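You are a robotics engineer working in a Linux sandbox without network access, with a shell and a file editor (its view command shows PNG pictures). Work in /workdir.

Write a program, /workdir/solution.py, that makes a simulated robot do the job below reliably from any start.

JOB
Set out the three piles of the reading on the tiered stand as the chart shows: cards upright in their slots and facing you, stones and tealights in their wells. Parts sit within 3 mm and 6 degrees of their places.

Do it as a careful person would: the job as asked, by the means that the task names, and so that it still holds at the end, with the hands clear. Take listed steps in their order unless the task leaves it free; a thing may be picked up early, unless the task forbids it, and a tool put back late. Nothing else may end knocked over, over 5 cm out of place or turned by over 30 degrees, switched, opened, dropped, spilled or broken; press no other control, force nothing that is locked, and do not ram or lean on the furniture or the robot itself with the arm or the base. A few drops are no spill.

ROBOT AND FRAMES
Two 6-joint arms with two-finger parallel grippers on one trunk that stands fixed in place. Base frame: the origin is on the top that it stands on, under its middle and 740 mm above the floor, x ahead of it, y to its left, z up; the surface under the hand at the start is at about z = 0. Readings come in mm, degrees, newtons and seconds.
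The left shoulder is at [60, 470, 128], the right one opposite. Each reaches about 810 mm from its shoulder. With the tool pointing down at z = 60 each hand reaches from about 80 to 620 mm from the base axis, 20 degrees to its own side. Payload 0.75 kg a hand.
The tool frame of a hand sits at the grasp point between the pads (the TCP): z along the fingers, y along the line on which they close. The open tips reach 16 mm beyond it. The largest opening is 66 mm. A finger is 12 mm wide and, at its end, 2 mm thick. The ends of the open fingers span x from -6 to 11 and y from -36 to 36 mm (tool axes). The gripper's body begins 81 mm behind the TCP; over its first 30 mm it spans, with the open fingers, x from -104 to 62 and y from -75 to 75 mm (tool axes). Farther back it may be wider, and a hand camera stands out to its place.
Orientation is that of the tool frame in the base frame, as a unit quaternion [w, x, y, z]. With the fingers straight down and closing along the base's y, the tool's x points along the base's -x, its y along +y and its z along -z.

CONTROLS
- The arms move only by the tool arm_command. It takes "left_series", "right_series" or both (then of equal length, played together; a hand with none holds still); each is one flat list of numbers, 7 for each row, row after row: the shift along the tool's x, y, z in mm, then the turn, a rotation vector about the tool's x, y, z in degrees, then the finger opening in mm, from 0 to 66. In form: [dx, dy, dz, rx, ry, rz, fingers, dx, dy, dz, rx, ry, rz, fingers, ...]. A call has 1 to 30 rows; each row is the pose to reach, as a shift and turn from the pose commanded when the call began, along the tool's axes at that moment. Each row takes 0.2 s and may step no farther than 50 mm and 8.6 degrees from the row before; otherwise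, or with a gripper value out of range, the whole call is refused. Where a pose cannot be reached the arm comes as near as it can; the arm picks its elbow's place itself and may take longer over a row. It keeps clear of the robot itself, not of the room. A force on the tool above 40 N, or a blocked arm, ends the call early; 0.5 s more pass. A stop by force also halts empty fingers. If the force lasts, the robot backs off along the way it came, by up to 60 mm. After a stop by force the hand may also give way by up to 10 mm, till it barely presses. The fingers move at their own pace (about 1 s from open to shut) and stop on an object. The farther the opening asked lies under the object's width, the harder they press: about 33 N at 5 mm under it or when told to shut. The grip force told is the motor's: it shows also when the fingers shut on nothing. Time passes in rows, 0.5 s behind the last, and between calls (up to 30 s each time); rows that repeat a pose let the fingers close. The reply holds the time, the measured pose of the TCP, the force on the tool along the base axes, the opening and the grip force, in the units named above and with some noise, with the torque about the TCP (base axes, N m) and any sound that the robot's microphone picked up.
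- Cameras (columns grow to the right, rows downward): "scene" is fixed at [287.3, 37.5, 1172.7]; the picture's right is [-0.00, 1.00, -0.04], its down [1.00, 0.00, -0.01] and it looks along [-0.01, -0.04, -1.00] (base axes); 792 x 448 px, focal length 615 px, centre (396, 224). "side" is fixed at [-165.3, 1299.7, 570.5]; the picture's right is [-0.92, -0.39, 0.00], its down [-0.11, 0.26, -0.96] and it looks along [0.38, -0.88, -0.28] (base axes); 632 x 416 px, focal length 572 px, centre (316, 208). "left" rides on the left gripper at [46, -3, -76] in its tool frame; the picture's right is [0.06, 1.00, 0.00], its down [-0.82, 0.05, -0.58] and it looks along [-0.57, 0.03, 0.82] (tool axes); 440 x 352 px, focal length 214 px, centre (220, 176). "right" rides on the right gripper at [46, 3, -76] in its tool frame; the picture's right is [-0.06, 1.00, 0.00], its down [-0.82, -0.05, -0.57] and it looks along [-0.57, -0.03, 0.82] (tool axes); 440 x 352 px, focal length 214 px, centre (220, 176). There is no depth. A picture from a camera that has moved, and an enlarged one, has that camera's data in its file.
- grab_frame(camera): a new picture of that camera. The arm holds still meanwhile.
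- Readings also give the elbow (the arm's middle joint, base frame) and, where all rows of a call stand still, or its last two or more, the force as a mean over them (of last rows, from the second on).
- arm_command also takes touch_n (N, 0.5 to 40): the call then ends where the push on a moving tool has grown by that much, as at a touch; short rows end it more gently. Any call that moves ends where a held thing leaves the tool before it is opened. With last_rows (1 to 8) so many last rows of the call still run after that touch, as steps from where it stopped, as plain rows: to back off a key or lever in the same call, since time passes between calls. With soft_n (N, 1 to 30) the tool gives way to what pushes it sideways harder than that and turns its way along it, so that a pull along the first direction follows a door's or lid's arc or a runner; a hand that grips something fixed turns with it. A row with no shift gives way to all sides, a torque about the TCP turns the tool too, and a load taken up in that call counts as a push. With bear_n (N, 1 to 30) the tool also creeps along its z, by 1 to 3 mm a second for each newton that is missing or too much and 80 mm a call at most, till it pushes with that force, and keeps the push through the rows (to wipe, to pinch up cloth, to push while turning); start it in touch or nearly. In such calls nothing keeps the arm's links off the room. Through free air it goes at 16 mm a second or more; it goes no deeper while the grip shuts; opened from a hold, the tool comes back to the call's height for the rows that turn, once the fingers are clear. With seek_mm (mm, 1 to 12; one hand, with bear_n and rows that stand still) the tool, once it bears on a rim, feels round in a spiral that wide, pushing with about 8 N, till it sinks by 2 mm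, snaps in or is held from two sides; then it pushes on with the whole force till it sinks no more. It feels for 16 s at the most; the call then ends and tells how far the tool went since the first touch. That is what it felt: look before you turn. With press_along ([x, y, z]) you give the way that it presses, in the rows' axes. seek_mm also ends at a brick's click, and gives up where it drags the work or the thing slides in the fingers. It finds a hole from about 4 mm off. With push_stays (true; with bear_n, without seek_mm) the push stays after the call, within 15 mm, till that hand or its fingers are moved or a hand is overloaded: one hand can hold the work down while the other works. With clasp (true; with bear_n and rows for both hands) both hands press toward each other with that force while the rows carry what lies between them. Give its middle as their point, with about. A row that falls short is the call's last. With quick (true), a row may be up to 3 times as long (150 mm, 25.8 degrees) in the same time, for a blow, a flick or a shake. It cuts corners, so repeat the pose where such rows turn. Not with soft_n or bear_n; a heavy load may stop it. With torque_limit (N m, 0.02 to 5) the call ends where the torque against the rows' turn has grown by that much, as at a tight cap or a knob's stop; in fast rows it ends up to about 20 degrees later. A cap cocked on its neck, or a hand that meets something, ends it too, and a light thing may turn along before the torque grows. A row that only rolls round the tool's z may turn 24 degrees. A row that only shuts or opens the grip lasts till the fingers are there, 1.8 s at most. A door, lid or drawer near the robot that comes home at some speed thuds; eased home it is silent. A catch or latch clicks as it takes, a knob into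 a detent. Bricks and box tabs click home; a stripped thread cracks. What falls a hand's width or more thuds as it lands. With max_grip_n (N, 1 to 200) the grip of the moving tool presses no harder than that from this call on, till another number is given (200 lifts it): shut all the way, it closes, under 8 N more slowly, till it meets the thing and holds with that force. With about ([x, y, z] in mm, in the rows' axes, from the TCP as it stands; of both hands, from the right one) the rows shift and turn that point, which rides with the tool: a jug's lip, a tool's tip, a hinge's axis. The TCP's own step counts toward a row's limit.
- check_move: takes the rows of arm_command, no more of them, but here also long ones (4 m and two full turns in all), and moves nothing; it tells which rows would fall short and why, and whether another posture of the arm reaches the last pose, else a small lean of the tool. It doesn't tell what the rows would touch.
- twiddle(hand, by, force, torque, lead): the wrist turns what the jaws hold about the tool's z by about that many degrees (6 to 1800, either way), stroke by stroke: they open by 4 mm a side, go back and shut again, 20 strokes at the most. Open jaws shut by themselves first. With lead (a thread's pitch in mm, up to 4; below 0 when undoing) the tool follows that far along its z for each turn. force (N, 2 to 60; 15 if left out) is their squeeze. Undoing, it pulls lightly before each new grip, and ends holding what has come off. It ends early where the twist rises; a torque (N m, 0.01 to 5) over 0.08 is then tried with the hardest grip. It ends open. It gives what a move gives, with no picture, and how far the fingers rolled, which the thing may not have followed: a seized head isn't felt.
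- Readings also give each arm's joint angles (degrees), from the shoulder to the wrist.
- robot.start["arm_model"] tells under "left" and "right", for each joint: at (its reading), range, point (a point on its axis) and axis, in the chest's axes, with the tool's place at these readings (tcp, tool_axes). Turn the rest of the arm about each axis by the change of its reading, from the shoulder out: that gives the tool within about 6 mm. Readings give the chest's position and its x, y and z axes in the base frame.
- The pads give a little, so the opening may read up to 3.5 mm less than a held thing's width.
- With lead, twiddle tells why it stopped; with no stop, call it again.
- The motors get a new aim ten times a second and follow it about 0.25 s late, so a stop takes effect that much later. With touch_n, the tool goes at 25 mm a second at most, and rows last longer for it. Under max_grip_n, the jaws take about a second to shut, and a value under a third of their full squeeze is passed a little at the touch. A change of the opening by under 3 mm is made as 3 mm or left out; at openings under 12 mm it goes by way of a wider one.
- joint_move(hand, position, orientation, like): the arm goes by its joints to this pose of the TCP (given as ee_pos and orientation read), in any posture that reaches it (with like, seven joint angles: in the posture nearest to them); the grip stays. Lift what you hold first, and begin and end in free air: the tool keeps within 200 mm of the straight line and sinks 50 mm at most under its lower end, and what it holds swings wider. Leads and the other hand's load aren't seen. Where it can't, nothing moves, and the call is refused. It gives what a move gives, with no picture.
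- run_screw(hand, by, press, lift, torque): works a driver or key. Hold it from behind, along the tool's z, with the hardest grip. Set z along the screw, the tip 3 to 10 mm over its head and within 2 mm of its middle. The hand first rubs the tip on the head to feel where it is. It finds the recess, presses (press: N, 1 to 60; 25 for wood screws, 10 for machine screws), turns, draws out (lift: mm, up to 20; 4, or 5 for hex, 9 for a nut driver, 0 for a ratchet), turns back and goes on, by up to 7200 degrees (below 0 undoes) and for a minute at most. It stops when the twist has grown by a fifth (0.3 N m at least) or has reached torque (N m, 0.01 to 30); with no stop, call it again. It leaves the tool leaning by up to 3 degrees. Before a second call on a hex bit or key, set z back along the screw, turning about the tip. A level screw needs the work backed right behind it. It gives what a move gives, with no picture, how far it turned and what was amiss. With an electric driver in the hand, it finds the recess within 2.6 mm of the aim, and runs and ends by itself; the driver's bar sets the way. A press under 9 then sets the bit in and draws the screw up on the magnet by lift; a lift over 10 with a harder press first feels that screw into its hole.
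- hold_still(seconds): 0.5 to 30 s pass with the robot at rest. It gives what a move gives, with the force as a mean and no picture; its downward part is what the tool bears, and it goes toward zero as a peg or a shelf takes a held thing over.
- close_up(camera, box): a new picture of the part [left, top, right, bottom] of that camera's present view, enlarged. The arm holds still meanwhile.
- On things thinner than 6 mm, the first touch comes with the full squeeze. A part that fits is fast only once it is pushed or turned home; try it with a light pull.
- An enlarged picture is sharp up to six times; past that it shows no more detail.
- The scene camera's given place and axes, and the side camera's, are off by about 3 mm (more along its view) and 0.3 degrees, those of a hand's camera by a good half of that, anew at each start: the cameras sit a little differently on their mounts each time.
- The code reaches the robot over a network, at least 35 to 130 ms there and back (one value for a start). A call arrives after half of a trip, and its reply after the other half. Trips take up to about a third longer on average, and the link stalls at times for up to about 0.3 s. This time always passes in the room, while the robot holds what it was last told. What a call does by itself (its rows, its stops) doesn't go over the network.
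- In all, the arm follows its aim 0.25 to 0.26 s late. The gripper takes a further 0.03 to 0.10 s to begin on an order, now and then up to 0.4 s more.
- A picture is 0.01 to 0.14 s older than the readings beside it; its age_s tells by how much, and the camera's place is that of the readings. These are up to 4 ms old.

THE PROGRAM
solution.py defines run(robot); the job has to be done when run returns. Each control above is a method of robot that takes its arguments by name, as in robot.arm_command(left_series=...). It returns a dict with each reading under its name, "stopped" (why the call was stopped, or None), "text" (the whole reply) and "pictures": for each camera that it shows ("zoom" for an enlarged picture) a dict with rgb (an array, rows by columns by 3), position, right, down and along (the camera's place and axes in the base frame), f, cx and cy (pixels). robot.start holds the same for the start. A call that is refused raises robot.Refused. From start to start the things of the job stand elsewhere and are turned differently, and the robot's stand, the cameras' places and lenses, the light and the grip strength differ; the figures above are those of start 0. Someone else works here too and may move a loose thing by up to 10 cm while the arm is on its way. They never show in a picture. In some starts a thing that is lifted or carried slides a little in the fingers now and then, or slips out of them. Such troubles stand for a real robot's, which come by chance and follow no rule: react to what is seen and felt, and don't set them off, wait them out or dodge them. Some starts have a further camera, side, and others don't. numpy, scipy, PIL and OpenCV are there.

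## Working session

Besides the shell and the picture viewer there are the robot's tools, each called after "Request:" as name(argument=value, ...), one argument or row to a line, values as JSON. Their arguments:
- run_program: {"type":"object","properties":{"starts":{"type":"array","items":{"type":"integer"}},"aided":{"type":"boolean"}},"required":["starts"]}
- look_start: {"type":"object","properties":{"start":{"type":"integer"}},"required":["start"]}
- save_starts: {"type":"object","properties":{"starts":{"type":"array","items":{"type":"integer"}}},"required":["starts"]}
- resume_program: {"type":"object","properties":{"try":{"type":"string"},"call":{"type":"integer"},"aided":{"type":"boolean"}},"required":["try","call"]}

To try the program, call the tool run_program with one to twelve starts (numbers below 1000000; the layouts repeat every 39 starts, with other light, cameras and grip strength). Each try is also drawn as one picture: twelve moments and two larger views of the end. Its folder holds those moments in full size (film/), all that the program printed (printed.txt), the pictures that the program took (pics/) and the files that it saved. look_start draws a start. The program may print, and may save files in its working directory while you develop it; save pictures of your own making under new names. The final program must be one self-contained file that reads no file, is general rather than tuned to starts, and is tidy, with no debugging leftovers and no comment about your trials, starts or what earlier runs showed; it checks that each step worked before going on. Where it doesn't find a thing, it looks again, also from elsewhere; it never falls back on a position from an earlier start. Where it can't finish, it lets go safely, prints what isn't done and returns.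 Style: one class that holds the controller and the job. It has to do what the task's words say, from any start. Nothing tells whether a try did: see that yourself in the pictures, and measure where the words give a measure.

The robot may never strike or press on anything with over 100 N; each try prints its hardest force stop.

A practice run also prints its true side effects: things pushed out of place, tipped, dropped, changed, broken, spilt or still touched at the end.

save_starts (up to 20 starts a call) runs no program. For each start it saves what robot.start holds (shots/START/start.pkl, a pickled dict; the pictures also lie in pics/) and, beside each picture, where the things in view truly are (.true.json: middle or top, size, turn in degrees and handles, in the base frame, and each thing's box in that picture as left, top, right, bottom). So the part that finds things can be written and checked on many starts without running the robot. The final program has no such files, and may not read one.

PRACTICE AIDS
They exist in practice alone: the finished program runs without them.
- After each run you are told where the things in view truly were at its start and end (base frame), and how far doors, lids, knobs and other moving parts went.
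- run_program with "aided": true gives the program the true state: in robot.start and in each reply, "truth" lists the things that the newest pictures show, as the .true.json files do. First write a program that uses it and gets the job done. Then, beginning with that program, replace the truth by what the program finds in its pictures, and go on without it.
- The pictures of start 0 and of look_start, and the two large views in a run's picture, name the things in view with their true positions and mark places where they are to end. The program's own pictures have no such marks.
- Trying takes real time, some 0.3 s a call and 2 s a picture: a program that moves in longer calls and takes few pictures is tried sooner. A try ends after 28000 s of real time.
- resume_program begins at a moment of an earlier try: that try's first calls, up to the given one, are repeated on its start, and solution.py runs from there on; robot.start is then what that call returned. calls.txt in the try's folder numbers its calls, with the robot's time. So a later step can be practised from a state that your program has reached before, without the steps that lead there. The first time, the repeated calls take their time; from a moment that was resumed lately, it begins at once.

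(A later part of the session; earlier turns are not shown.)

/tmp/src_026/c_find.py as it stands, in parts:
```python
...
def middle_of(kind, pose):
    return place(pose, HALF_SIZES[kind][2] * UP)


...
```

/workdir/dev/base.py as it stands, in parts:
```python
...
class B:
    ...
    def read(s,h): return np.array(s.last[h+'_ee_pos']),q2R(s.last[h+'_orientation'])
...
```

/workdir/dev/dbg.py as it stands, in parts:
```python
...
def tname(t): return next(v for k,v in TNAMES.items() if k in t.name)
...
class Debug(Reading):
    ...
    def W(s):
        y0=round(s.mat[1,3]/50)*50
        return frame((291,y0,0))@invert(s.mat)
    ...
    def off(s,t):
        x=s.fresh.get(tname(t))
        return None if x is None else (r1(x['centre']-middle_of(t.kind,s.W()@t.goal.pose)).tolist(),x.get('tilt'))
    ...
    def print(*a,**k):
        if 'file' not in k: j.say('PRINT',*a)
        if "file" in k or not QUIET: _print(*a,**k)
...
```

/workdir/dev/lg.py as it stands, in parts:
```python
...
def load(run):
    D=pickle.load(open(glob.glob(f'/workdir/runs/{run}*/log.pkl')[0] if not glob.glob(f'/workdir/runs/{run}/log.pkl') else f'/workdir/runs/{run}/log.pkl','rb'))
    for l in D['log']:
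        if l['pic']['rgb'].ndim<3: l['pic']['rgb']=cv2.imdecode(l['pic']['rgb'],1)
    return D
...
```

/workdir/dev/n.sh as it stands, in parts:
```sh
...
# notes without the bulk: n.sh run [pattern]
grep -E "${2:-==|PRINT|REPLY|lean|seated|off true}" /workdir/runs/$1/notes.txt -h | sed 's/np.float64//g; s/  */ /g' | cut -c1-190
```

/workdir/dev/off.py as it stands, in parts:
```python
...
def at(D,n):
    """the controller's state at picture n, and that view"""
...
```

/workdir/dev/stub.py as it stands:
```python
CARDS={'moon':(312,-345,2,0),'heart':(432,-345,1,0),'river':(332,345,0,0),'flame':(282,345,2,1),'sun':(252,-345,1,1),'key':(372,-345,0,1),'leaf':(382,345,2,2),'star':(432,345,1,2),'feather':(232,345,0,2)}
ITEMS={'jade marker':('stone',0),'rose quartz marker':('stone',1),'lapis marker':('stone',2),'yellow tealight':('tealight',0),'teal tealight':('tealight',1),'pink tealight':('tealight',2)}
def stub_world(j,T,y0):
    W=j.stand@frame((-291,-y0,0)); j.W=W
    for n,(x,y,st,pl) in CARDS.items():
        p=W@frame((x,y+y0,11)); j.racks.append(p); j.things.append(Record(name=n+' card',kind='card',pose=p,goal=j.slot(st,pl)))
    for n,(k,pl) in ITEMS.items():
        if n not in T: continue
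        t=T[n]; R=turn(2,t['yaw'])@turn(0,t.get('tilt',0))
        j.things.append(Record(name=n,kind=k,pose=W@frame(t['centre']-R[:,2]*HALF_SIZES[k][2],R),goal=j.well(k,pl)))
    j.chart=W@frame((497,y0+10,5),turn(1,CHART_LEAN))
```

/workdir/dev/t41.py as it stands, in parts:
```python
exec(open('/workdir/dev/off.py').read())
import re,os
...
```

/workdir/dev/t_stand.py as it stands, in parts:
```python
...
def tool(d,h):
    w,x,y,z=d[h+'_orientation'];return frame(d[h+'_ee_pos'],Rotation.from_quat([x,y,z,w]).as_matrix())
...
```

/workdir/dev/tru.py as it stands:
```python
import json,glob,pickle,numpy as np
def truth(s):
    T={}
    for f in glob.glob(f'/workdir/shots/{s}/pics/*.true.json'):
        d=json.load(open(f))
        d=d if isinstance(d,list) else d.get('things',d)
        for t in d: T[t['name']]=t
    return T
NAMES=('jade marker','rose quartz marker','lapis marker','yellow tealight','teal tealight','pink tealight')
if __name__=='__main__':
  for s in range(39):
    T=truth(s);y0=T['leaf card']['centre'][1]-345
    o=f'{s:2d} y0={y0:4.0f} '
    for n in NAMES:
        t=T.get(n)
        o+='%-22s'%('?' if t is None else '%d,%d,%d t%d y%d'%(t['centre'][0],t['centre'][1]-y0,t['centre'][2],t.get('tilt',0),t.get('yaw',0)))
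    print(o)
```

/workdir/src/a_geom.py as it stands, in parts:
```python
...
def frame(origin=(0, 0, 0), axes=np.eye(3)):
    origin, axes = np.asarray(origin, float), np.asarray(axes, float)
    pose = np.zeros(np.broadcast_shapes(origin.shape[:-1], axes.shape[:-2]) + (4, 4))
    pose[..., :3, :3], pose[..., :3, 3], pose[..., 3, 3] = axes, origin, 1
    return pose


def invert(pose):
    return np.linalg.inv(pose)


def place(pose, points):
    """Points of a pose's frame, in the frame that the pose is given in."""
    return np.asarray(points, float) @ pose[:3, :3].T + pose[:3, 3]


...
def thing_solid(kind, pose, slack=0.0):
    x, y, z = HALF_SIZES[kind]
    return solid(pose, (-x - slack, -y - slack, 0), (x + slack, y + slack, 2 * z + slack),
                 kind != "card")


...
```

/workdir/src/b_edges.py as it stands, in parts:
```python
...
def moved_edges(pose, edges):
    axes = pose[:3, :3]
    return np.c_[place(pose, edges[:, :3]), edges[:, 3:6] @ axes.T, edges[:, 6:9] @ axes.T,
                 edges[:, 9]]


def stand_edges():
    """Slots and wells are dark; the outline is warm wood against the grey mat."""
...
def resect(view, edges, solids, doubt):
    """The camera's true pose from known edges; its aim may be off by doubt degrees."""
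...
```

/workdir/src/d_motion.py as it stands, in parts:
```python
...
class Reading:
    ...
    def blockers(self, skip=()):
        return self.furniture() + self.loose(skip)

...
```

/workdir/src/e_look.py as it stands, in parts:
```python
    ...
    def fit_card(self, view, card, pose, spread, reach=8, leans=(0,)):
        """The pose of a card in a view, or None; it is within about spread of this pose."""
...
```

```bash
cd /workdir && sed 's/np.float64//g; s/  */ /g' runs/027_start33/notes.txt | awk -F'[][ ]' '$2>=329 && $2<=520' | cut -c1-170 | head -50;  echo ------; sed 's/np.float64//g; s/  */ /g' runs/027_start2/notes.txt | awk -F'[][ ]' '$2>=1130 && $2<=1290' | cut -c1-170 | head -40
```

```text
[329 t=554 p96] fit fallen leaf card left 856 0.86 err [ 0.9 0.1 -0. ] tilt 17.1/17
[329 t=554 p96] == NO PLAN leaf card [ 50.1 446.2 -61. ] 17.1 true ([50.0, 446.0, -61.0], 17)
[329 t=554 p96] == RESULT leaf card False
[329 t=554 p96] == plan heart card right 2.4 goal z [-0.0, 0.64, -0.76] at [ 431.4 -348.3 82.1] off [ 103.5 -462.4 -30.9]
[332 t=565 p97] fit card heart card right 276 0.9 err [ 0.2 -0.5 0.1] tilt 0.1/0
[332 t=565 p97] fit card heart card right 277 0.91 err [ 0.2 -0.4 0.1] tilt 0.0/0
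[336 t=575 p97] shut 0.0 24.8 idle 20.6
[339 t=578 p98] scene 409 0.99 [0.0, 0.01, -0.0]
[342 t=587 p99] fit card heart card left 277 0.88 err [ 0.4 1. -0.9] tilt 2.0/2
[342 t=587 p99] gauged foot-goal [-0.1 2. 42.2 -0.2 2. ] sq 25.1
[344 t=589 p100] fit card heart card left 287 0.91 err [ 0.7 1. -1. ] tilt 2.1/2
[344 t=589 p100] gauged foot-goal [-0.9 -0. 25.1 -0.2 2.1] sq 25.1
[353 t=598 p101] fit card heart card left 281 0.89 err [-0.1 0.9 -1.2] tilt 1.9/2
[353 t=598 p101] gauged foot-goal [-0.5 -2.4 23.8 -0.4 1.9] sq 24.7
[367 t=612 p102] fit card heart card left 283 0.9 err [ 0.4 0.6 -0.6] tilt 2.1/2
[367 t=612 p102] gauged foot-goal [ 1.9 -1.8 23.5 -0.5 2. ] sq 24.6
[379 t=624 p103] fit card heart card left 282 0.9 err [ 0.8 0.1 -1.3] tilt 2.0/2
[379 t=624 p103] gauged foot-goal [-2.3 -3. 24.8 -1. 1.7] sq 24.8
[393 t=639 p103] seated 17.2/1.6 14.4/2.2 13.5/4.8 12.9/7.6 20.2/3.3 16.8/3.4 13.8/3.9 13.6/7.2 19.1/-0.8 18.4/1.9 15.3/2.3 15.1/5.5 15.2/9.0 21.5/1.2 17.5/0.7 11.7/-1.6 
[401 t=646 p104] fit card heart card left 270 0.92 err [ 0.1 0.2 -0.8] tilt 0.5/0
[401 t=646 p104] fit card heart card left 269 0.91 err [-0.2 0.5 -0.5] tilt 0.2/0
[401 t=646 p104] toss 12.0 tip -1.9 w 18.2 lean 0.2 true ([-0.0, 1.0, -0.0], 0)
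[403 t=648 p105] fit card heart card left 282 0.92 err [-0. 0.3 -0.7] tilt 0.4/0
[403 t=648 p105] fit card heart card left 280 0.91 err [-0.2 0.5 -0.5] tilt 0.2/0
[403 t=648 p105] off true ([-0.0, 1.0, -0.0], 0)
[403 t=648 p105] == DONE heart card [-0.2 1.5 -0.5] 0.2 true ([-0.0, 1.0, -0.0], 0)
[403 t=648 p105] == plan star card left 35.3 goal z [-0.0, -0.64, -0.77] at [430.2 341.9 82. ] off [102. 463.9 -31. ]
[406 t=657 p106] fit card star card left 45 0.78 err [ 2.7 -0.2 -0.8] tilt 5.3/5
[406 t=657 p106] fit card star card left 47 0.8 err [ 2.3 -0.4 -0.2] tilt 5.2/5
[410 t=673 p106] shut 4.2 25.7 idle 19.3
[410 t=673 p106] LOST star card tool [435. 372.3 147.6]
[412 t=676 p106] PRINT the fingers have missed the middle card of pile 3
[413 t=676 p107] scene 393 0.99 [-0.01, 0.06, -0.01]
[415 t=681 p108] fit card star card left 45 0.83 err [ 1.9 -0.8 0.2] tilt 5.0/5
[415 t=681 p108] fit card star card left 43 0.81 err [ 2. -0.7 -0.2] tilt 5.1/5
[415 t=681 p108] == plan star card left 3.0 goal z [-0.06, -0.64, -0.76] at [437.4 341.5 81.8] off [109.2 463.4 -31.2]
[417 t=683 p109] fit card star card left 45 0.74 err [ 2.1 -0.6 0.8] tilt 4.8/5
[417 t=683 p109] fit card star card left 44 0.73 err [ 2.6 -0.5 -0.2] tilt 5.1/5
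[422 t=697 p109] shut 3.8 25.2 idle 19.3
[425 t=700 p110] scene 384 0.98 [0.0, 0.03, -0.01]
[428 t=710 p111] fit card star card right 144 0.38 err [ -2.4 -19.8 -4.1] tilt 1.7/2
[428 t=710 p111] gauged foot-goal [ 2.3 0.6 42.7 0. 1.7] sq 26.0
[430 t=711 p112] fit card star card right 139 0.36 err [ -2.4 -20. -3.6] tilt 2.0/2
[430 t=711 p112] gauged foot-goal [ 0.4 2.2 23.5 0.5 2.3] sq 25.8
[440 t=721 p113] fit card star card right 146 0.38 err [ -1.8 -18.8 -4.8] tilt 2.4/2
[440 t=721 p113] gauged foot-goal [ 1. 1.9 24.1 0.2 2.1] sq 26.3
[454 t=735 p114] fit card star card right 147 0.38 err [ -2.9 -19.7 -4. ] tilt 1.9/2
[454 t=735 p114] gauged foot-goal [ 2.6 1.8 24.8 0.3 2. ] sq 25.9
[467 t=747 p115] fit card star card right 138 0.36 err [ -3. -19.3 -4.1] tilt 1.6/2
[467 t=747 p115] gauged foot-goal [-1. 0.8 25.1 0.1 1.7] sq 26.1
------
[1141 t=1882 p233] seated 19.5/2.8 15.5/2.3 14.4/4.7 14.1/8.0 17.1/-0.6 14.9/0.7 14.9/4.2 14.7/7.5 21.0/3.6 14.5/0.6 14.5/4.1 14.5/7.7 16.7/2.4 14.3/3.5 13.7/6.5 13.4/9.7
[1148 t=1888 p234] fit card moon card right 131 0.54 err [ 0.5 0.8 -0.7] tilt 3.9/4
[1148 t=1888 p234] fit card moon card right 129 0.53 err [ 0.2 0.2 -0.4] tilt 3.8/4
[1148 t=1888 p234] toss 12.0 tip -2.9 w 18.2 lean -3.8 true ([-4.9, -1.1, 0.0], 4)
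[1150 t=1890 p235] fit card moon card right 142 0.52 err [ 0.1 -0.1 -0.3] tilt 3.8/4
[1150 t=1890 p235] fit card moon card right 149 0.54 err [ 0.1 -0.1 -0.3] tilt 3.8/4
[1150 t=1890 p235] off true ([-4.9, -1.1, 0.0], 4)
[1150 t=1890 p235] == plan moon card left 0.6 goal z [0.07, 0.0, -1.0] at [365. 110.1 137.7] off [-4.8 -1.3 -0.3]
[1153 t=1897 p236] fit card moon card left 210 0.84 err [ 0.5 -0.8 0.2] tilt 3.8/4
[1153 t=1897 p236] fit card moon card left 203 0.82 err [ 0.5 -0.7 -0. ] tilt 3.6/4
[1157 t=1904 p236] shut 0.0 29.1 idle 23.8
[1160 t=1907 p237] scene 202 0.96 [-0.08, 0.04, 0.01]
[1163 t=1913 p238] fit card moon card right 211 0.57 err [-1.3 -0.3 0.2] tilt 1.7/1
[1163 t=1913 p238] gauged foot-goal [-0.3 0.8 45.3 0.3 1.7] sq 29.6
[1165 t=1914 p239] fit card moon card right 182 0.54 err [ 1.7 2.5 -0.8] tilt 1.8/1
[1165 t=1914 p239] gauged foot-goal [ 3.6 1.1 25.3 -0.1 1.8] sq 28.8
[1167 t=1915 p240] fit card moon card right 181 0.56 err [ 1.2 1.7 -1. ] tilt 2.0/2
[1167 t=1915 p240] gauged foot-goal [-0.1 -1.6 26. -0. 2. ] sq 28.8
[1180 t=1928 p241] fit card moon card right 182 0.56 err [ 2.3 3.4 -1.7] tilt 2.0/1
[1180 t=1928 p241] gauged foot-goal [ 1. 0.8 25.4 -0.2 1.9] sq 29.2
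[1190 t=1938 p242] fit card moon card right 191 0.58 err [ 1.6 2.1 -1.8] tilt 2.0/1
[1190 t=1938 p242] gauged foot-goal [ 1.2 -1.1 26.3 0.1 2. ] sq 28.8
[1201 t=1949 p243] fit card moon card right 176 0.55 err [ 1.3 2.4 -1.1] tilt 1.8/2
[1201 t=1949 p243] gauged foot-goal [-0.6 1.1 26. 0.8 1.6] sq 29.1
[1216 t=1964 p244] fit card moon card right 179 0.55 err [ 1.5 3.7 -2.4] tilt 2.2/1
[1216 t=1964 p244] gauged foot-goal [-0. 3.1 25.7 -0.2 2.2] sq 29.3
[1229 t=1977 p245] fit card moon card right 173 0.54 err [ 2.3 3.2 -1.7] tilt 1.7/1
[1229 t=1977 p245] gauged foot-goal [-0.7 -3.5 26.4 0.4 1.7] sq 29.2
[1240 t=1988 p246] fit card moon card right 185 0.56 err [ 1.5 2.3 -2. ] tilt 2.0/1
[1240 t=1988 p246] gauged foot-goal [ 2.2 1.8 25.1 -0.1 2. ] sq 29.6
[1255 t=2002 p247] fit card moon card right 175 0.55 err [ 1.6 2.2 -1.2] tilt 1.6/1
[1255 t=2002 p247] gauged foot-goal [-2.1 -3.3 26.8 0.7 1.4] sq 29.4
[1269 t=2016 p248] fit card moon card right 181 0.54 err [ 1.8 2.8 -1.9] tilt 1.8/1
[1269 t=2016 p248] gauged foot-goal [ 3.7 -2.7 26.2 -0.2 1.8] sq 29.1
[1283 t=2030 p249] fit card moon card right 178 0.55 err [ 2.2 2.1 -2.2] tilt 1.7/1
[1283 t=2030 p249] gauged foot-goal [ 0.3 2.5 26.8 -0.3 1.6] sq 29.2
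```

```bash
cd /workdir && cat dev/off.py && cat src/b_edges.py
```

```text
import sys,pickle,time,glob; sys.path.insert(0,'/workdir/dev')
exec(''.join(open(f).read() for f in sorted(glob.glob('/workdir/src/[a-z]_*.py'))));exec(open('/workdir/dev/stub.py').read())
from tru import truth
from lg import *
np.set_printoptions(suppress=True,precision=2,linewidth=200)
BE=back_edges()
def offline(s):
    j=Reading(Record(start=pickle.load(open(f'/workdir/shots/{s}/start.pkl','rb'))));T=truth(s);y0=T['leaf card']['centre'][1]-345
    j.stand=j.mat=frame((291,y0,0));stub_world(j,T,y0);j.surveyed=True
    for t in j.things: t.exact=True;t.done=False;t.false_leads=[]
    for a in j.arms: a.q=np.array([-8.0*a.side,-28,105,0,100,-8.0*a.side]);a.goal=a.q;a.tool=forward(a.shoulder,a.q)
    return j
def at(D,n):
    """the controller's state at picture n, and that view"""
    j=Reading(Record(start=D['start']));l=D['log'][n];j.mat=D['stand'];j.stand=l.get('stand',j.mat);j.chart=l['chart'];j.racks=l['racks'];j.greys=D.get('greys',{});j.scene_pose=D.get('scene_pose');j.surveyed=True
    j.things=[]
    for t,u in zip(l['things'],D['things']):
        r=Record(**{**u,**t});r.goal=Record(**u['goal']);r.false_leads=[];r.fallen=False;r.back_edges=BE;j.things.append(r)
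    for a,x in zip(j.arms,l['arms']):
        a.error=x['error'];a.read=forward(a.base,x['read_q']);a.width=x['width'];j.correct(a);a.goal=a.q;a.grip=x['grip'];a.held=next((t for t in j.things if t.name==x['held']),None)
    v=make_view(l['pic'],l['pose'],l['balls'].astype(float));v.camera=l['camera'];v.tag=l['tag'];v.l=l;v.truth=l.get('truth');v.zoom=v.f/D['start']['pictures'][v.camera]['f']
    return j,v
def euler(p): return Rotation.from_matrix(p[:3,:3]).as_euler('ZYX',degrees=True)
def draw(v,P,col=(255,0,0),im=None):
    im=np.clip(v.rgb*1.3,0,255).astype(np.uint8) if im is None else im
    for p in project(v,P): cv2.circle(im,tuple(np.clip(p*4,-9999,9999).round().astype(int).tolist()),3,col,-1,shift=2)
    return im
exec(open('/workdir/dev/dbg.py').read().split('class Debug')[0])
np.set_printoptions(suppress=True,precision=2,linewidth=200)

# --------------------------------------------------------------------------
# Pictures and edge models

# An edge is a fall in one of the first three tones, or else any step in colour.
BRIGHTNESS, WARMTH, LIKENESS, GREENNESS, CONTRAST = range(5)


def make_view(picture, pose, balls):
    """A picture with its camera's pose and the robot's balls at that moment."""
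    smooth = cv2.GaussianBlur(picture["rgb"].astype(np.float32), (0, 0), 0.7)
    logs = np.log(smooth + 8)
    tones = np.dstack([np.log(smooth.mean(2) + 8), 1.2 * (logs[..., 0] - logs[..., 2]),
                       np.zeros_like(logs[..., 0]), 3 * (logs[..., 1] - logs.mean(2))])
    return Record(rgb=smooth, tones=tones, pose=pose, balls=balls, f=picture["f"], zoom=1.0,
                  centre=np.array([picture["cx"], picture["cy"]]) - 0.5,
                  size=np.array(smooth.shape[1::-1]))


def given_pose(picture):
    left, _, right = np.linalg.svd(np.transpose([picture[k] for k in ("right", "down", "along")]))
    return frame(picture["position"], left @ right)


def project(view, points):
    local = (points - view.pose[:3, 3]) @ view.pose[:3, :3]
    return view.centre + view.f * local[..., :2] / np.maximum(local[..., 2:], 1e-3)


def rays(view, pixels):
    flat = (np.asarray(pixels, float) - view.centre) / view.f
    return unit(np.concatenate([flat, np.ones_like(flat[..., :1])], axis=-1) @ view.pose[:3, :3].T)


def on_level(view, pixels, z):
    """Where the rays through pixels meet the level z."""
    eye, directions = view.pose[:3, 3], rays(view, pixels)
    return eye + directions * (z - eye[2]) / directions[..., 2:]


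def sample(image, pixels):
    """The image at pixels of shape (rows, columns, 2)."""
    pixels = np.clip(pixels, -9, 9999).astype(np.float32)
    return cv2.remap(image, pixels[..., 0], pixels[..., 1], cv2.INTER_CUBIC,
                     borderMode=cv2.BORDER_REPLICATE)


def in_picture(view, points, border=3):
    pixels = project(view, points)
    return ((pixels > border) & (pixels < view.size - 1 - border)).all(-1)


def seen(view, points, solids=()):
    return in_picture(view, points) & ~hidden(view.pose[:3, 3], points, solids, view.balls)


def edge(a, b, dark, tone, step=8.0, trim=4.0):
    """Rows of point, direction, direction of the lower tone, and kind of tone."""
    a, b = np.array(a, float), np.array(b, float)
    length = np.linalg.norm(b - a)
    places = np.linspace(trim, length - trim, max(3, round(length / step)))
    return np.array([[*(a + unit(b - a) * s), *unit(b - a), *dark, tone] for s in places])


def moved_edges(pose, edges):
    axes = pose[:3, :3]
    return np.c_[place(pose, edges[:, :3]), edges[:, 3:6] @ axes.T, edges[:, 6:9] @ axes.T,
                 edges[:, 9]]


def stand_edges():
    """Slots and wells are dark; the outline is warm wood against the grey mat."""
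    edges, half, sides = [], SLOT_HALF_LENGTH, (-STAND_HALF_WIDTH, STAND_HALF_WIDTH)
    for i, top in enumerate(STEP_TOPS):
        start = STEP_START + i * STEP_DEPTH
        x = start + STEP_DEPTH / 2
        for y in PILE_YS:
            edges += [edge((x + dx, y - half, top + dz), (x + dx, y + half, top + dz),
                           (-np.sign(dx), 0, 0), BRIGHTNESS)
                      for dx, dz in ((1.4, -1.4), (-1.8, -0.6))]
            edges += [edge((x - 0.8, y + end, top - 2), (x + 1.2, y + end, top - 2),
                           (0, -np.sign(end), 0), BRIGHTNESS, trim=0.8) for end in (-half, half)]
        edges += [edge((start, y, top - 2.2), (start + STEP_DEPTH, y, top - 2.2),
                       (0, np.sign(y), 0), WARMTH, 4) for y in sides]
    edges += [edge((STAND_FRONT, y, TRAY_TOP - 2.2), (STEP_START, y, TRAY_TOP - 2.2),
                   (0, np.sign(y), 0), WARMTH, 4) for y in sides]
    edges += [edge((x, sides[0], z - 2.2), (x, sides[1], z - 2.2), (np.sign(x), 0, 0), WARMTH)
              for x, z in ((STAND_FRONT, TRAY_TOP), (STAND_BACK, STEP_TOPS[-1]))]
    for y in PILE_YS:
        for well in WELLS.values():
            for axes in turn(2, np.arange(0, 360, 15)):
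                point = (WELL_X, y + well.y, TRAY_TOP - 1.65) + well.radius * axes[:, 0]
                edges.append([[*point, *axes[:, 1], *-axes[:, 0], BRIGHTNESS]])
    return np.vstack(edges)


def lay_edges(view, edges, solids):
    """Pixels of the edges, their normals toward the lower tone, and which are seen."""
    points, eye = edges[:, :3], view.pose[:3, 3]
    pixels = project(view, points)
    along = unit(project(view, points + 0.5 * edges[:, 3:6]) - pixels)
    normals = along[:, ::-1] * [-1, 1]
    normals *= np.sign(((project(view, points + 0.5 * edges[:, 6:9]) - pixels) * normals)
                       .sum(1, keepdims=True))
    outline = (edges[:, 9] != WARMTH) | (((eye - points) * edges[:, 6:9]).sum(1) < -2)
    return pixels, normals, outline & seen(view, points, solids)


def match_edges(view, edges, solids, radius):
    """For each visible edge point, the nearest fitting step in the picture."""
    pixels, normals, shown = lay_edges(view, edges, solids)
    index = np.flatnonzero(shown)
    pixels, normals = pixels[index], normals[index]
    if not len(index):
        return Record(index=index, pixels=pixels, normals=normals, weights=np.zeros(0))
    steps = np.arange(-radius - 1, radius + 1.01, 0.5)
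    rows = np.arange(len(index))
    tones = sample(view.tones, pixels[:, None] + steps[:, None] * normals[:, None])
    falls, steps = tones[:, :-2] - tones[:, 2:], steps[1:-1]
    contrast = np.linalg.norm(falls[..., [BRIGHTNESS, WARMTH, GREENNESS]], axis=-1)
    falls = np.dstack([falls, 0.7 * contrast])[rows, :, edges[index, 9].astype(int)]
    best = (falls * np.exp(-0.5 * (steps / radius) ** 2))[:, 1:-1].argmax(1) + 1
    before, peak, after = (falls[rows, best + k] for k in (-1, 0, 1))
    curve = np.minimum(before - 2 * peak + after, -1e-6)
    offsets = steps[best] + 0.25 * np.clip((before - after) / curve, -2, 2)
    weights = np.clip((peak - 0.025) / 0.06, 0, 1) * (peak >= np.maximum(before, after) - 0.003)
    return Record(index=index, pixels=pixels + offsets[:, None] * normals, normals=normals,
                  weights=weights)


def fit_edges(views, model, pose, spread, radii, solids=(), tolerance=0.7, aim=1e-3, start=None):
    """Refine the pose of an edge model, searching each of the radii in turn.

    The model is an array of edges, or a function that gives one for a view and a
    pose.  The pose may be off by about spread (six numbers), each camera's aim by
    about aim degrees.  The search begins at start, if that is given.
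    """
    first, pose = pose, pose if start is None else start
    views = [Record(**vars(view)) for view in views]
    spread = np.r_[spread, np.repeat([np.radians(aim) * view.f for view in views], 2)]
    prior, shifts = np.diag(1 / spread ** 2), np.zeros(2 * len(views))
    for radius in radii:
        edges = [model(view, pose) if callable(model) else model for view in views]
        matches = [match_edges(view, moved_edges(pose, own), solids, radius)
                   for view, own in zip(views, edges)]
        weights = np.concatenate([match.weights for match in matches])
        normals = block_diag(*[match.normals for match in matches])

        def misses(at):
            return np.concatenate([
                ((project(view, place(at, own[match.index, :3])) - match.pixels)
                 * match.normals).sum(1) for view, own, match in zip(views, edges, matches)])

        for _ in range(4):
            miss = misses(pose)
            slopes = np.transpose([misses(nudged(pose, d)) - miss for d in 0.01 * np.eye(6)])
            slopes = np.hstack([slopes / 0.01, normals])
            scale = max(0.6 * tolerance, radius / 4)
            trust = 2 * weights / tolerance ** 2 / (1 + (miss / scale) ** 2) ** 2
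            information = slopes.T @ (slopes * trust[:, None])
            pull = slopes.T @ (trust * miss) + prior @ np.r_[difference(first, pose), shifts]
            step = -np.linalg.solve(information + prior, pull)
            pose, shifts = nudged(pose, step[:6]), shifts + step[6:]
            for view, shift in zip(views, step[6:].reshape(-1, 2)):
                view.centre = view.centre + shift
    good = (weights > 0.3) & (np.abs(miss) < tolerance)
    return Record(pose=pose, information=information[:6, :6], count=good.sum(),
                  share=good.sum() / max(len(good), 1))


def best_shift(view, edges, solids, reach):
    """The shift in pixels, up to reach, that lays the edges best on the picture."""
    if not hasattr(view, "slopes"):
        tones = cv2.GaussianBlur(view.tones, (0, 0), 0.8)
        slopes = np.stack([cv2.Sobel(tones, -1, 1, 0), cv2.Sobel(tones, -1, 0, 1)], axis=-1) / 8
        slopes /= np.linalg.norm(slopes, axis=-1, keepdims=True) + 0.04
        view.slopes = np.pad(slopes.transpose(2, 3, 0, 1), [(0, 0)] * 2 + [(60, 60)] * 2)
    pixels, normals, shown = lay_edges(view, edges, solids)
    score = np.zeros((2 * reach + 1,) * 2, np.float32)
    for (u, v), normal, tone in zip(pixels[shown].round().astype(int) + 60, normals[shown],
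                                    edges[shown, 9].astype(int)):
        patch = view.slopes[tone, :, v - reach:v + reach + 1, u - reach:u + reach + 1]
        score -= normal[0] * patch[0] + normal[1] * patch[1]
    v, u = np.unravel_index(score.argmax(), score.shape)
    return score.max(), np.array([u, v]) - reach


def resect(view, edges, solids, doubt):
    """The camera's true pose from known edges; its aim may be off by doubt degrees."""
    first, best = view.pose, (-np.inf, view.pose)
    aims = (-3, 0, 3) if doubt > 3 else (0,)
    rolls = np.arange(-doubt, doubt + 0.1, 1.5) if doubt > 1 else (0,)
    reach = int(min(12, 4 + 8 * doubt) * view.zoom)
    for change in product(aims, aims, rolls):
        view.pose = first @ frame(axes=rotation(change))
        score, (u, v) = best_shift(view, edges[::2], solids, reach)
        if score > best[0]:
            best = score, view.pose @ frame(axes=rotation(np.degrees([v, -u, 0]) / view.f))
    view.pose = guess = best[1]
    fit = fit_edges([view], moved_edges(invert(guess), edges), guess @ invert(first) @ guess,
                    [6 * doubt] * 3 + [1.2 * doubt] * 3, (6, 4, 3, 2, 2)[int(doubt <= 1):], solids,
                    start=guess)
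    view.pose = first
    fit.pose = guess @ invert(fit.pose) @ guess
    return fit


def plan_grid(xs, ys, z):
    x, y = np.meshgrid(xs, ys, indexing="ij")
    return np.dstack([x, y, np.full(x.shape, z)])


def find_stand(view):
    """The pose of the stand, a warm oblong on a grey mat, in a picture from above."""
    grid = plan_grid(np.arange(40, 640, 3.0), np.arange(-520, 520, 3.0), 45.0)
    warmth = sample(view.tones[..., WARMTH], project(view, grid))
    warmth = np.where(in_picture(view, grid), warmth, np.median(warmth)).astype(np.float32)
    local = plan_grid(np.arange(-171, 172, 3.0), np.arange(-240, 241, 3.0), 0.0)
    best = (-np.inf, None)
    for yaw in range(-20, 21, 2):
        x, y, _ = np.moveaxis(np.abs(local @ turn(2, yaw)), -1, 0)
        out = np.maximum(x + STAND_FRONT, y - STAND_HALF_WIDTH)
        inner, ring = (out < 0) & (out > -30), (out > 0) & (out < 24)
        contrast = cv2.filter2D(warmth, -1, inner / inner.sum() - ring / ring.sum())
        where = np.unravel_index(contrast.argmax(), contrast.shape)
        if contrast.max() > best[0]:
            best = contrast.max(), frame(grid[where] * [1, 1, 0], turn(2, yaw))
    rough, edges, best = best[1], stand_edges(), (-np.inf, None)
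    size = (view.pose[2, 3] - 45) / view.f
    for yaw in np.arange(-4, 4.1, 1.0):
        pose = rough @ frame(axes=turn(2, yaw))
        score, shift = best_shift(view, moved_edges(pose, edges), stand_solids(pose),
                                  int(24 / size))
        if score > best[0]:
            best = score, shifted(pose, size * (view.pose[:3, :2] @ shift) * [1, 1, 0])
    fit = fit_edges([view], edges, best[1], (10, 10, 6, 0.4, 0.4, 2), (4, 3, 2, 2),
                    stand_solids(best[1]))
    return frame(fit.pose[:3, 3] * [1, 1, 0], turn(2, heading(fit.pose))), fit



def landmarks(view, stand):
    """The edges of the stand and of the felt about it, just where this view shows them."""
    felt = [edge((x, -280, MAT_TOP), (x, 280, MAT_TOP), (1, 0, 0), CONTRAST)
            for x in (FELT_FRONT, FELT_BACK)]
    edges = np.vstack([stand_edges(), *felt])
    match = match_edges(view, moved_edges(stand, edges), stand_solids(stand), 2 * view.zoom)
    edges = edges[match.index]
    edges[:, :3] = place(invert(stand), on_level(view, match.pixels, edges[:, 2:3]))
    return edges[match.weights > 0.5]
```

```bash
cd /workdir && sed -n 1,110p src/a_geom.py; ls runs | tr '\n' ' '
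```

```text
"""Set out a three-pile card reading on the tiered stand, as its chart shows.

Lengths are in mm and angles in degrees.  A pose is a 4 x 4 matrix in the base
frame.  Joint angles run from the shoulder to the tool and are the true ones,
that is, the readings plus the offsets found by looking at the stand.
"""

from functools import partial
from itertools import product
from types import SimpleNamespace as Record

import cv2
import numpy as np
from scipy.linalg import block_diag
from scipy.optimize import least_squares, linear_sum_assignment
from scipy.sparse.csgraph import dijkstra
from scipy.spatial.transform import Rotation

# The stand and the mat that bears it and the card holders, in their own frame:
# origin on the table under the stand's middle.
MAT_TOP, MAT_FRONT, MAT_BACK, MAT_HALF_WIDTH = 9.0, -121.0, 164.0, 410.0
FELT_FRONT, FELT_BACK = -115.0, 160.0
STAND_FRONT, STAND_BACK, STAND_HALF_WIDTH = -102.9, 103.1, 182.7
TRAY_TOP = 27.0
STEP_START, STEP_DEPTH = -24.0, 42.0
STEP_TOPS, STEP_NAMES = (33.0, 58.0, 83.0), ("low", "middle", "top")
PILE_YS = (118.0, 0.0, -118.0)
SLOT_HALF_LENGTH, SLOT_DEPTH = 50.0, 16.0
WELL_X = -64.7
WELLS = {"stone": Record(y=31.0, radius=15.2, depth=8.0),
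         "tealight": Record(y=-26.9, radius=20.8, depth=5.0)}

# The loose things, in their own frames: origin in the middle of the foot.
CARD_WIDTH, CARD_HEIGHT = 97.0, 142.0
RACK_FLOOR, RACK_DEPTH = 11.0, 18.0
PRINT_SCALE = np.array([1.0, 0.99, 0.99])
HALF_SIZES = {"card": (0.5, CARD_WIDTH / 2, CARD_HEIGHT / 2),
              "stone": (14.5, 14.5, 21.0), "tealight": (19.5, 19.5, 7.5)}
# Radius and height of the rings that outline a stone, and the wax of a tealight.
PROFILES = {"stone": [(13.1, 0), (14.1, 1.5), (14.4, 6), (14.6, 14), (14.6, 21), (13.4, 27),
                      (12.1, 32), (9.0, 37), (6.3, 40.5), (3.5, 42)],
            "tealight": [(18.2, 14.3)]}
# Redness and blueness, against the grey mat, of the parts and of what lies around them.
PART_COLOURS = {("green", "stone"): (-0.39, -0.33), ("pink", "stone"): (0.18, 0.02),
                ("blue", "stone"): (-0.12, 0.55), ("yellow", "tealight"): (0.13, -1.07),
                ("teal", "tealight"): (-0.91, -0.04), ("pink", "tealight"): (0.62, 0.30)}
OTHER_COLOURS = [(0.0, 0.0), (0.08, -0.15), (0.16, -0.31), (0.34, -0.41), (0.3, -0.25),
                 (0.55, -0.45), (0.2, -0.5)]
BACK_COLOUR, BACK_COLOUR_SPREAD = (-0.09, -0.44), (0.16, 0.28)

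# The chart, in its own frame: origin in the middle of its lower edge.
CHART_WIDTH, CHART_HEIGHT, CHART_LEAN = 421.0, 302.0, 30.2
CHART_COLUMNS, CHART_ROWS = (117.5, 1.0, -115.5), (89.8, 157.5, 225.1)
THUMBNAIL_SIZE = np.array([0.0, 42.8, 63.3])
CHART_SPOTS = {"stone": (-2.0, 36.0), "tealight": (-57.0, 36.0)}

# The arms.
UPPER_ARM, ELBOW_SET, FOREARM, HAND = 305.94, 11.31, 300.0, 199.75
JOINT_LOW = np.array([-120.0, -70.0, 30.0, -150.0, 12.0, -168.0])
JOINT_HIGH = np.array([120.0, 64.0, 160.0, 150.0, 116.0, 168.0])
WIDEST = 66.0
UP = np.array([0.0, 0.0, 1.0])
TURNED_OVER = np.diag([-1.0, -1.0, 1.0, 1.0])


class Trouble(Exception):
    """A step did not work out."""


# --------------------------------------------------------------------------
# Frames

def turn(axis, angle):
    """Rotation matrices about the x (0), y (1) or z (2) axis."""
    angle = np.radians(angle)
    matrix = np.zeros(np.shape(angle) + (3, 3))
    i, j = (axis + 1) % 3, (axis + 2) % 3
    matrix[..., axis, axis] = 1
    matrix[..., i, i] = matrix[..., j, j] = np.cos(angle)
    matrix[..., j, i] = np.sin(angle)
    matrix[..., i, j] = -np.sin(angle)
    return matrix


def heading(pose):
    return np.degrees(np.arctan2(pose[1, 0], pose[0, 0]))


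def rotation(vector):
    return Rotation.from_rotvec(vector, degrees=True).as_matrix()


def rotation_vector(matrix):
    return Rotation.from_matrix(matrix).as_rotvec(degrees=True)


def frame(origin=(0, 0, 0), axes=np.eye(3)):
    origin, axes = np.asarray(origin, float), np.asarray(axes, float)
    pose = np.zeros(np.broadcast_shapes(origin.shape[:-1], axes.shape[:-2]) + (4, 4))
    pose[..., :3, :3], pose[..., :3, 3], pose[..., 3, 3] = axes, origin, 1
    return pose


def invert(pose):
    return np.linalg.inv(pose)


def place(pose, points):
    """Points of a pose's frame, in the frame that the pose is given in."""
    return np.asarray(points, float) @ pose[:3, :3].T + pose[:3, 3]
002_start1 004_start3 005_start3 005_start4 006_start4 007_start4 008_start22 008_start7 009_start7 010_start7 011_start7 012_start7 013_start7 014_start4 015_start13 015_start22 015_start34 016_start13 016_start4 017_start0 017_start13 018_start4 019_start0 019_start13 019_start22 019_start7 020_start1 020_start10 020_start2 020_start3 020_start5 020_start6 020_start8 020_start9 021_start1 021_start2 021_start22 021_start3 021_start5 021_start6 021_start8 021_start9 022_start11 022_start12 022_start14 022_start15 022_start16 022_start17 022_start19 022_start2 022_start25 022_start26 023_start13 023_start14 023_start16 023_start18 023_start2 023_start20 023_start21 023_start27 023_start30 023_start31 023_start33 023_start4 024_start11 024_start17 024_start23 024_start24 024_start25 024_start28 024_start29 024_start32 024_start35 024_start36 024_start37 024_start38 025_start13 025_start20 025_start31 026_start1 026_start13 026_start17 026_start21 026_start25 026_start28 026_start31 026_start36 026_start5 026_start8 027_start10 027_start14 027_start19 027_start2 027_start22 027_start26 027_start30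 027_start33 027_start38 027_start6 
```

```bash
cd /workdir && cat dev/lg.py | head -20; cat > dev/t45.py <<'E'
exec(open('/workdir/dev/off.py').read())
import os
rows=[]
runs=[os.path.basename(r) for p in sys.argv[2:] for r in sorted(glob.glob(f'/workdir/runs/{p}*'))]
for run in runs:
    try: D=load(run)
    except Exception as e: print(run,e); continue
    seen_=set()
    for n,l in enumerate(D['log']):
        if l['camera']=='scene' or not l.get('truth'): continue
        wi=['left','right'].index(l['camera']); h=l['arms'][1-wi]['held']
        if not h or 'card' not in h: continue
        j,v=at(D,n); arm=j.arms[1-wi]; card=arm.held; pose=arm.tool@invert(arm.grip)
        loc=place(invert(j.stand),pose[:3,3])
        if not(-20<loc[0]<100 and abs(loc[1])<130 and loc[2]<120 and pose[2,2]>0.99): continue
        key=(h,wi,tuple(np.round(l['pose'][:3,3]/20)),round(loc[2]/14))
        if key in seen_: continue
        seen_.add(key)
        t=v.truth.get(tname(card))
        if t is None: continue
        y0=round(j.mat[1,3]/50)*50; W=frame((291,y0,0))@invert(j.mat)
        p=j.fit_card(v,card,pose,(4,8,6,4,0.8,0.8),16)
        if p is None: continue
        e=[middle_of('card',W@p)-t['centre']]; info=[]
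        before=invert(v.pose)@p
        for doubt in (0.3,0.6):
            fit=resect(v,moved_edges(j.stand,stand_edges()),j.blockers()+[thing_solid('card',p,2.0)],doubt)
            e.append(middle_of('card',W@fit.pose@before)-t['centre']); info+=[fit.count,fit.share]
        rows.append((run,n,wi,loc,np.array(e),info))
pickle.dump(rows,open(sys.argv[1],'wb'))
E
(python3 dev/t45.py /tmp/g1.pkl 024_ 027_start6 027_start2 > /tmp/g1.txt 2>&1 &) ; python3 dev/t45.py /tmp/g2.pkl 026_ 027_start3 027_start1 ; sleep 20; cat /tmp/g1.txt; ls -la /tmp/g?.pkl
```

```text
import pickle,numpy as np,cv2,glob
def load(run):
    D=pickle.load(open(glob.glob(f'/workdir/runs/{run}*/log.pkl')[0] if not glob.glob(f'/workdir/runs/{run}/log.pkl') else f'/workdir/runs/{run}/log.pkl','rb'))
    for l in D['log']:
        if l['pic']['rgb'].ndim<3: l['pic']['rgb']=cv2.imdecode(l['pic']['rgb'],1)
    return D
def tile(ims,name,cols=4,size=(440,352)):
    ims=[cv2.resize(np.clip(i,0,255).astype(np.uint8),size,interpolation=cv2.INTER_AREA) if size else np.clip(i,0,255).astype(np.uint8) for i in ims]
    while len(ims)%cols: ims.append(ims[0]*0)
    cv2.imwrite('/workdir/view/'+name,np.vstack([np.hstack(ims[i:i+cols]) for i in range(0,len(ims),cols)])[...,::-1])
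def label(im,t): return cv2.putText(np.ascontiguousarray(np.clip(im,0,255).astype(np.uint8)),t,(4,14),0,.45,(255,255,0),1)
def mont(L,idx,name,cols=4,size=(440,352)):
    tile([label(cv2.resize(L[i]['pic']['rgb'],(440,352)),f"{i} {L[i]['tag']} {L[i]['camera']}") for i in idx],name,cols,size)
if __name__=='__main__':
    import sys
    L=load(sys.argv[1])['log']; idx=eval('['+sys.argv[2]+']'); idx=[j for i in idx for j in (i if isinstance(i,range) else [i])]
    c=min(len(idx),int(sys.argv[3]) if len(sys.argv)>3 else 4); mont(L,idx,'m.png',c,(440,352) if c<4 else (330,264))
-rw-r--r-- 1 agent agent 93240 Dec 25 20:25 /tmp/g1.pkl
-rw-r--r-- 1 agent agent 66540 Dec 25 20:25 /tmp/g2.pkl
```

```bash
cd /workdir && cat > dev/t46.py <<'E'
import pickle,numpy as np
np.set_printoptions(suppress=True,precision=2,linewidth=200)
R=pickle.load(open('/tmp/g1.pkl','rb'))+pickle.load(open('/tmp/g2.pkl','rb'))
E=np.array([r[4] for r in R]); I=np.array([r[5] for r in R]); w=np.array([r[2] for r in R])
print(len(R))
for side in (0,1):
  for k in range(3):
    e=E[w==side,k]; print(side,k,'mean',np.median(e,0),'sd',e.std(0),'p95',np.percentile(abs(e-np.median(e,0)),95,axis=0),'max',abs(e-np.median(e,0)).max(0))
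print('count pct',np.percentile(I[:,0],[5,25,50,75]),np.percentile(I[:,1],[5,25,50,75]))
bad=np.argsort(-np.abs(E[:,0]).max(1))[:40]
last=None
for i in bad:
    r=R[i]
    if r[0]==last: continue
    last=r[0]; print(r[0],r[1],r[2],r[3].round(),E[i].round(1).tolist(),np.round(r[5],2))
print('worst steadied')
for i in np.argsort(-np.abs(E[:,1]).max(1))[:12]:
    r=R[i]; print(r[0],r[1],r[2],r[3].round(),E[i].round(1).tolist(),np.round(r[5],2))
E
python3 dev/t46.py
```

```text
637
0 0 mean [ 0.3   0.73 -0.24] sd [0.87 0.77 1.02] p95 [1.82 1.52 1.82] max [3.7  3.38 5.04]
0 1 mean [ 0.64  0.46 -0.3 ] sd [0.97 1.31 1.03] p95 [1.79 2.58 1.95] max [4.92 6.69 5.11]
0 2 mean [ 0.6   0.41 -0.2 ] sd [1.16 1.72 1.27] p95 [2.32 3.19 2.33] max [5.12 7.52 6.94]
1 0 mean [ 0.12 -0.83  0.14] sd [0.86 0.88 1.39] p95 [1.61 1.61 4.19] max [2.49 4.48 5.68]
1 1 mean [ 0.31 -0.75 -0.14] sd [0.72 1.06 1.35] p95 [1.38 2.17 3.91] max [2.36 4.47 6.47]
1 2 mean [ 0.44 -0.76 -0.19] sd [0.81 1.31 1.39] p95 [1.54 2.9  3.21] max [2.62 4.49 6.67]
count pct [ 17.  57.  88. 111.] [0.57 0.73 0.8  0.85]
027_start6 110 1 [ 81. 117.  93.] [[-0.9, -0.6, 5.8], [-0.4, -1.0, 4.6], [0.8, -0.1, 2.3]] [79.    0.8  79.    0.81]
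024_start11 104 1 [ 80. 119.  92.] [[0.7, -1.9, 4.9], [0.1, -0.8, 5.1], [-0.1, -0.8, 5.1]] [80.    0.88 82.    0.85]
027_start6 318 1 [ -0. 122.  59.] [[0.3, 0.2, 4.8], [-0.3, 0.2, 6.3], [-0.2, -0.3, 6.5]] [35.    0.95 34.    0.89]
024_start11 194 1 [ 40. 118.  85.] [[0.8, -2.4, 4.6], [0.7, -0.4, 3.8], [0.9, -0.2, 3.3]] [26.    0.54 29.    0.58]
027_start6 154 1 [ 40. 118.  68.] [[0.3, 0.0, 4.6], [1.1, -1.1, 4.0], [1.3, -0.8, 3.9]] [96.    0.83 90.    0.8 ]
024_start11 125 0 [ 39. 117.  85.] [[-0.7, 1.8, 4.4], [0.3, 1.3, 4.2], [0.7, 1.2, 3.9]] [111.     0.67 113.     0.68]
026_start5 126 0 [ 39. 118.  85.] [[4.0, 3.7, -2.7], [1.6, 3.3, -0.6], [0.9, 3.8, 0.4]] [106.     0.71  84.     0.68]
027_start2 198 1 [ 82. 118.  92.] [[2.1, 3.6, -2.0], [1.9, 3.7, -1.8], [1.8, 3.7, -1.2]] [8.   0.73 8.   0.73]
024_start11 94 0 [ 81. 117. 109.] [[0.5, 1.9, 3.6], [0.6, 1.7, 4.3], [-0.4, 3.6, 5.1]] [83.    0.69 63.    0.67]
026_start5 133 1 [ 39. 118.  69.] [[-1.3, -3.5, 1.7], [-1.3, -2.6, 1.8], [-0.8, -2.6, 1.7]] [126.     0.7  124.     0.69]
024_start28 145 0 [40. -2. 69.] [[1.3, 3.5, -1.1], [-0.3, 0.9, -0.2], [-0.4, 0.8, -0.3]] [58.    0.71 54.    0.66]
026_start31 175 0 [39. -2. 67.] [[3.4, 3.2, -0.5], [1.5, 0.6, -1.7], [0.9, -0.7, -1.1]] [56.    0.47 64.    0.57]
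024_start28 144 0 [39. -1. 86.] [[1.1, 3.3, -1.1], [-0.6, 1.7, 0.4], [-0.7, 1.8, 0.6]] [57.    0.73 54.    0.7 ]
026_start5 127 0 [ 39. 117.  68.] [[3.1, 3.1, -3.2], [1.5, 3.2, -1.3], [0.6, 3.4, -0.1]] [117.     0.73  76.     0.67]
027_start2 210 1 [ 80. 117.  94.] [[2.1, 2.9, -1.6], [2.7, 2.9, -1.0], [2.6, 3.0, -0.8]] [4.   0.57 4.   0.67]
026_start31 173 0 [41. -1. 67.] [[2.6, 2.9, -0.4], [0.4, -1.0, -1.1], [0.5, -0.9, -1.2]] [77.    0.59 81.    0.63]
024_start29 144 1 [  -2. -118.   42.] [[0.3, -2.7, 0.5], [0.4, -1.4, -1.1], [0.4, -1.2, -1.3]] [104.     0.68 101.     0.64]
024_start28 150 0 [-5.  1. 61.] [[2.7, 2.2, -1.8], [1.6, -0.8, -1.7], [1.5, -0.7, -2.0]] [104.     0.74 103.     0.73]
026_start5 132 1 [ 40. 118.  85.] [[-0.6, -2.7, 1.2], [-0.4, -1.8, 1.6], [-0.2, -2.3, 1.7]] [115.     0.75 119.     0.73]
027_start30 168 0 [ 39. 114.  81.] [[1.2, -2.6, -0.6], [1.6, -2.3, -1.1], [1.4, -2.3, -1.1]] [100.     0.78  98.     0.76]
024_start28 151 0 [-4.  1. 43.] [[2.6, 1.1, -2.4], [1.3, -2.3, -2.2], [1.3, -2.5, -2.0]] [87.    0.62 81.    0.6 ]
027_start10 325 1 [  4. 128.  28.] [[-1.3, -2.6, 1.5], [-1.8, -0.5, 4.3], [-2.1, 2.3, 4.7]] [10.    0.2  12.    0.22]
027_start38 175 1 [-5. -0. 41.] [[2.6, -1.7, -0.3], [1.4, -0.9, 0.1], [1.5, -0.7, -0.2]] [81.    0.6  87.    0.64]
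026_start5 157 0 [40.  1. 86.] [[2.5, 2.1, -1.1], [1.3, 2.2, -0.2], [1.4, 2.4, -0.3]] [55.    0.95 55.    0.93]
worst steadied
027_start6 318 1 [ -0. 122.  59.] [[0.3, 0.2, 4.8], [-0.3, 0.2, 6.3], [-0.2, -0.3, 6.5]] [35.    0.95 34.    0.89]
026_start25 190 0 [ 82.  -1. 110.] [[1.5, 0.7, -1.2], [-0.9, -6.2, 1.7], [-0.4, -7.1, 0.4]] [66.    0.63 65.    0.63]
027_start6 230 1 [ -1. 119.  60.] [[0.4, 0.0, 5.0], [0.2, -1.3, 5.9], [0.1, -0.7, 5.8]] [93.    0.79 95.    0.82]
026_start25 214 0 [-4. -1. 61.] [[2.5, 1.4, -2.2], [5.6, -0.4, -2.0], [5.7, -0.4, -2.1]] [108.     0.79 108.     0.78]
026_start25 215 0 [-2. -1. 44.] [[2.3, 0.4, -2.1], [5.2, -0.9, -2.3], [5.3, -0.9, -2.4]] [109.     0.76 108.     0.76]
024_start11 104 1 [ 80. 119.  92.] [[0.7, -1.9, 4.9], [0.1, -0.8, 5.1], [-0.1, -0.8, 5.1]] [80.    0.88 82.    0.85]
027_start6 231 1 [ -2. 120.  42.] [[0.2, -0.2, 4.5], [0.6, -0.3, 5.0], [0.5, -0.3, 4.8]] [13.    0.81 14.    0.88]
027_start6 153 1 [ 41. 119.  85.] [[-0.6, -0.9, 5.6], [0.1, -2.2, 4.9], [0.2, -2.1, 4.8]] [99.    0.83 95.    0.79]
024_start11 126 0 [ 39. 116.  68.] [[0.4, 1.3, 4.8], [0.1, 1.1, 4.8], [0.2, 1.2, 4.9]] [108.     0.65 105.     0.64]
027_start6 110 1 [ 81. 117.  93.] [[-0.9, -0.6, 5.8], [-0.4, -1.0, 4.6], [0.8, -0.1, 2.3]] [79.    0.8  79.    0.81]
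024_start11 186 1 [ 82. 119. 109.] [[1.1, -2.1, 4.8], [0.7, -0.6, 4.5], [0.4, -0.3, 4.3]] [25.    0.6  25.    0.62]
024_start11 195 1 [ 40. 116.  67.] [[-0.1, -2.9, 4.9], [-0.1, -0.7, 4.4], [0.6, -3.8, 3.2]] [22.    0.46 17.    0.45]
```

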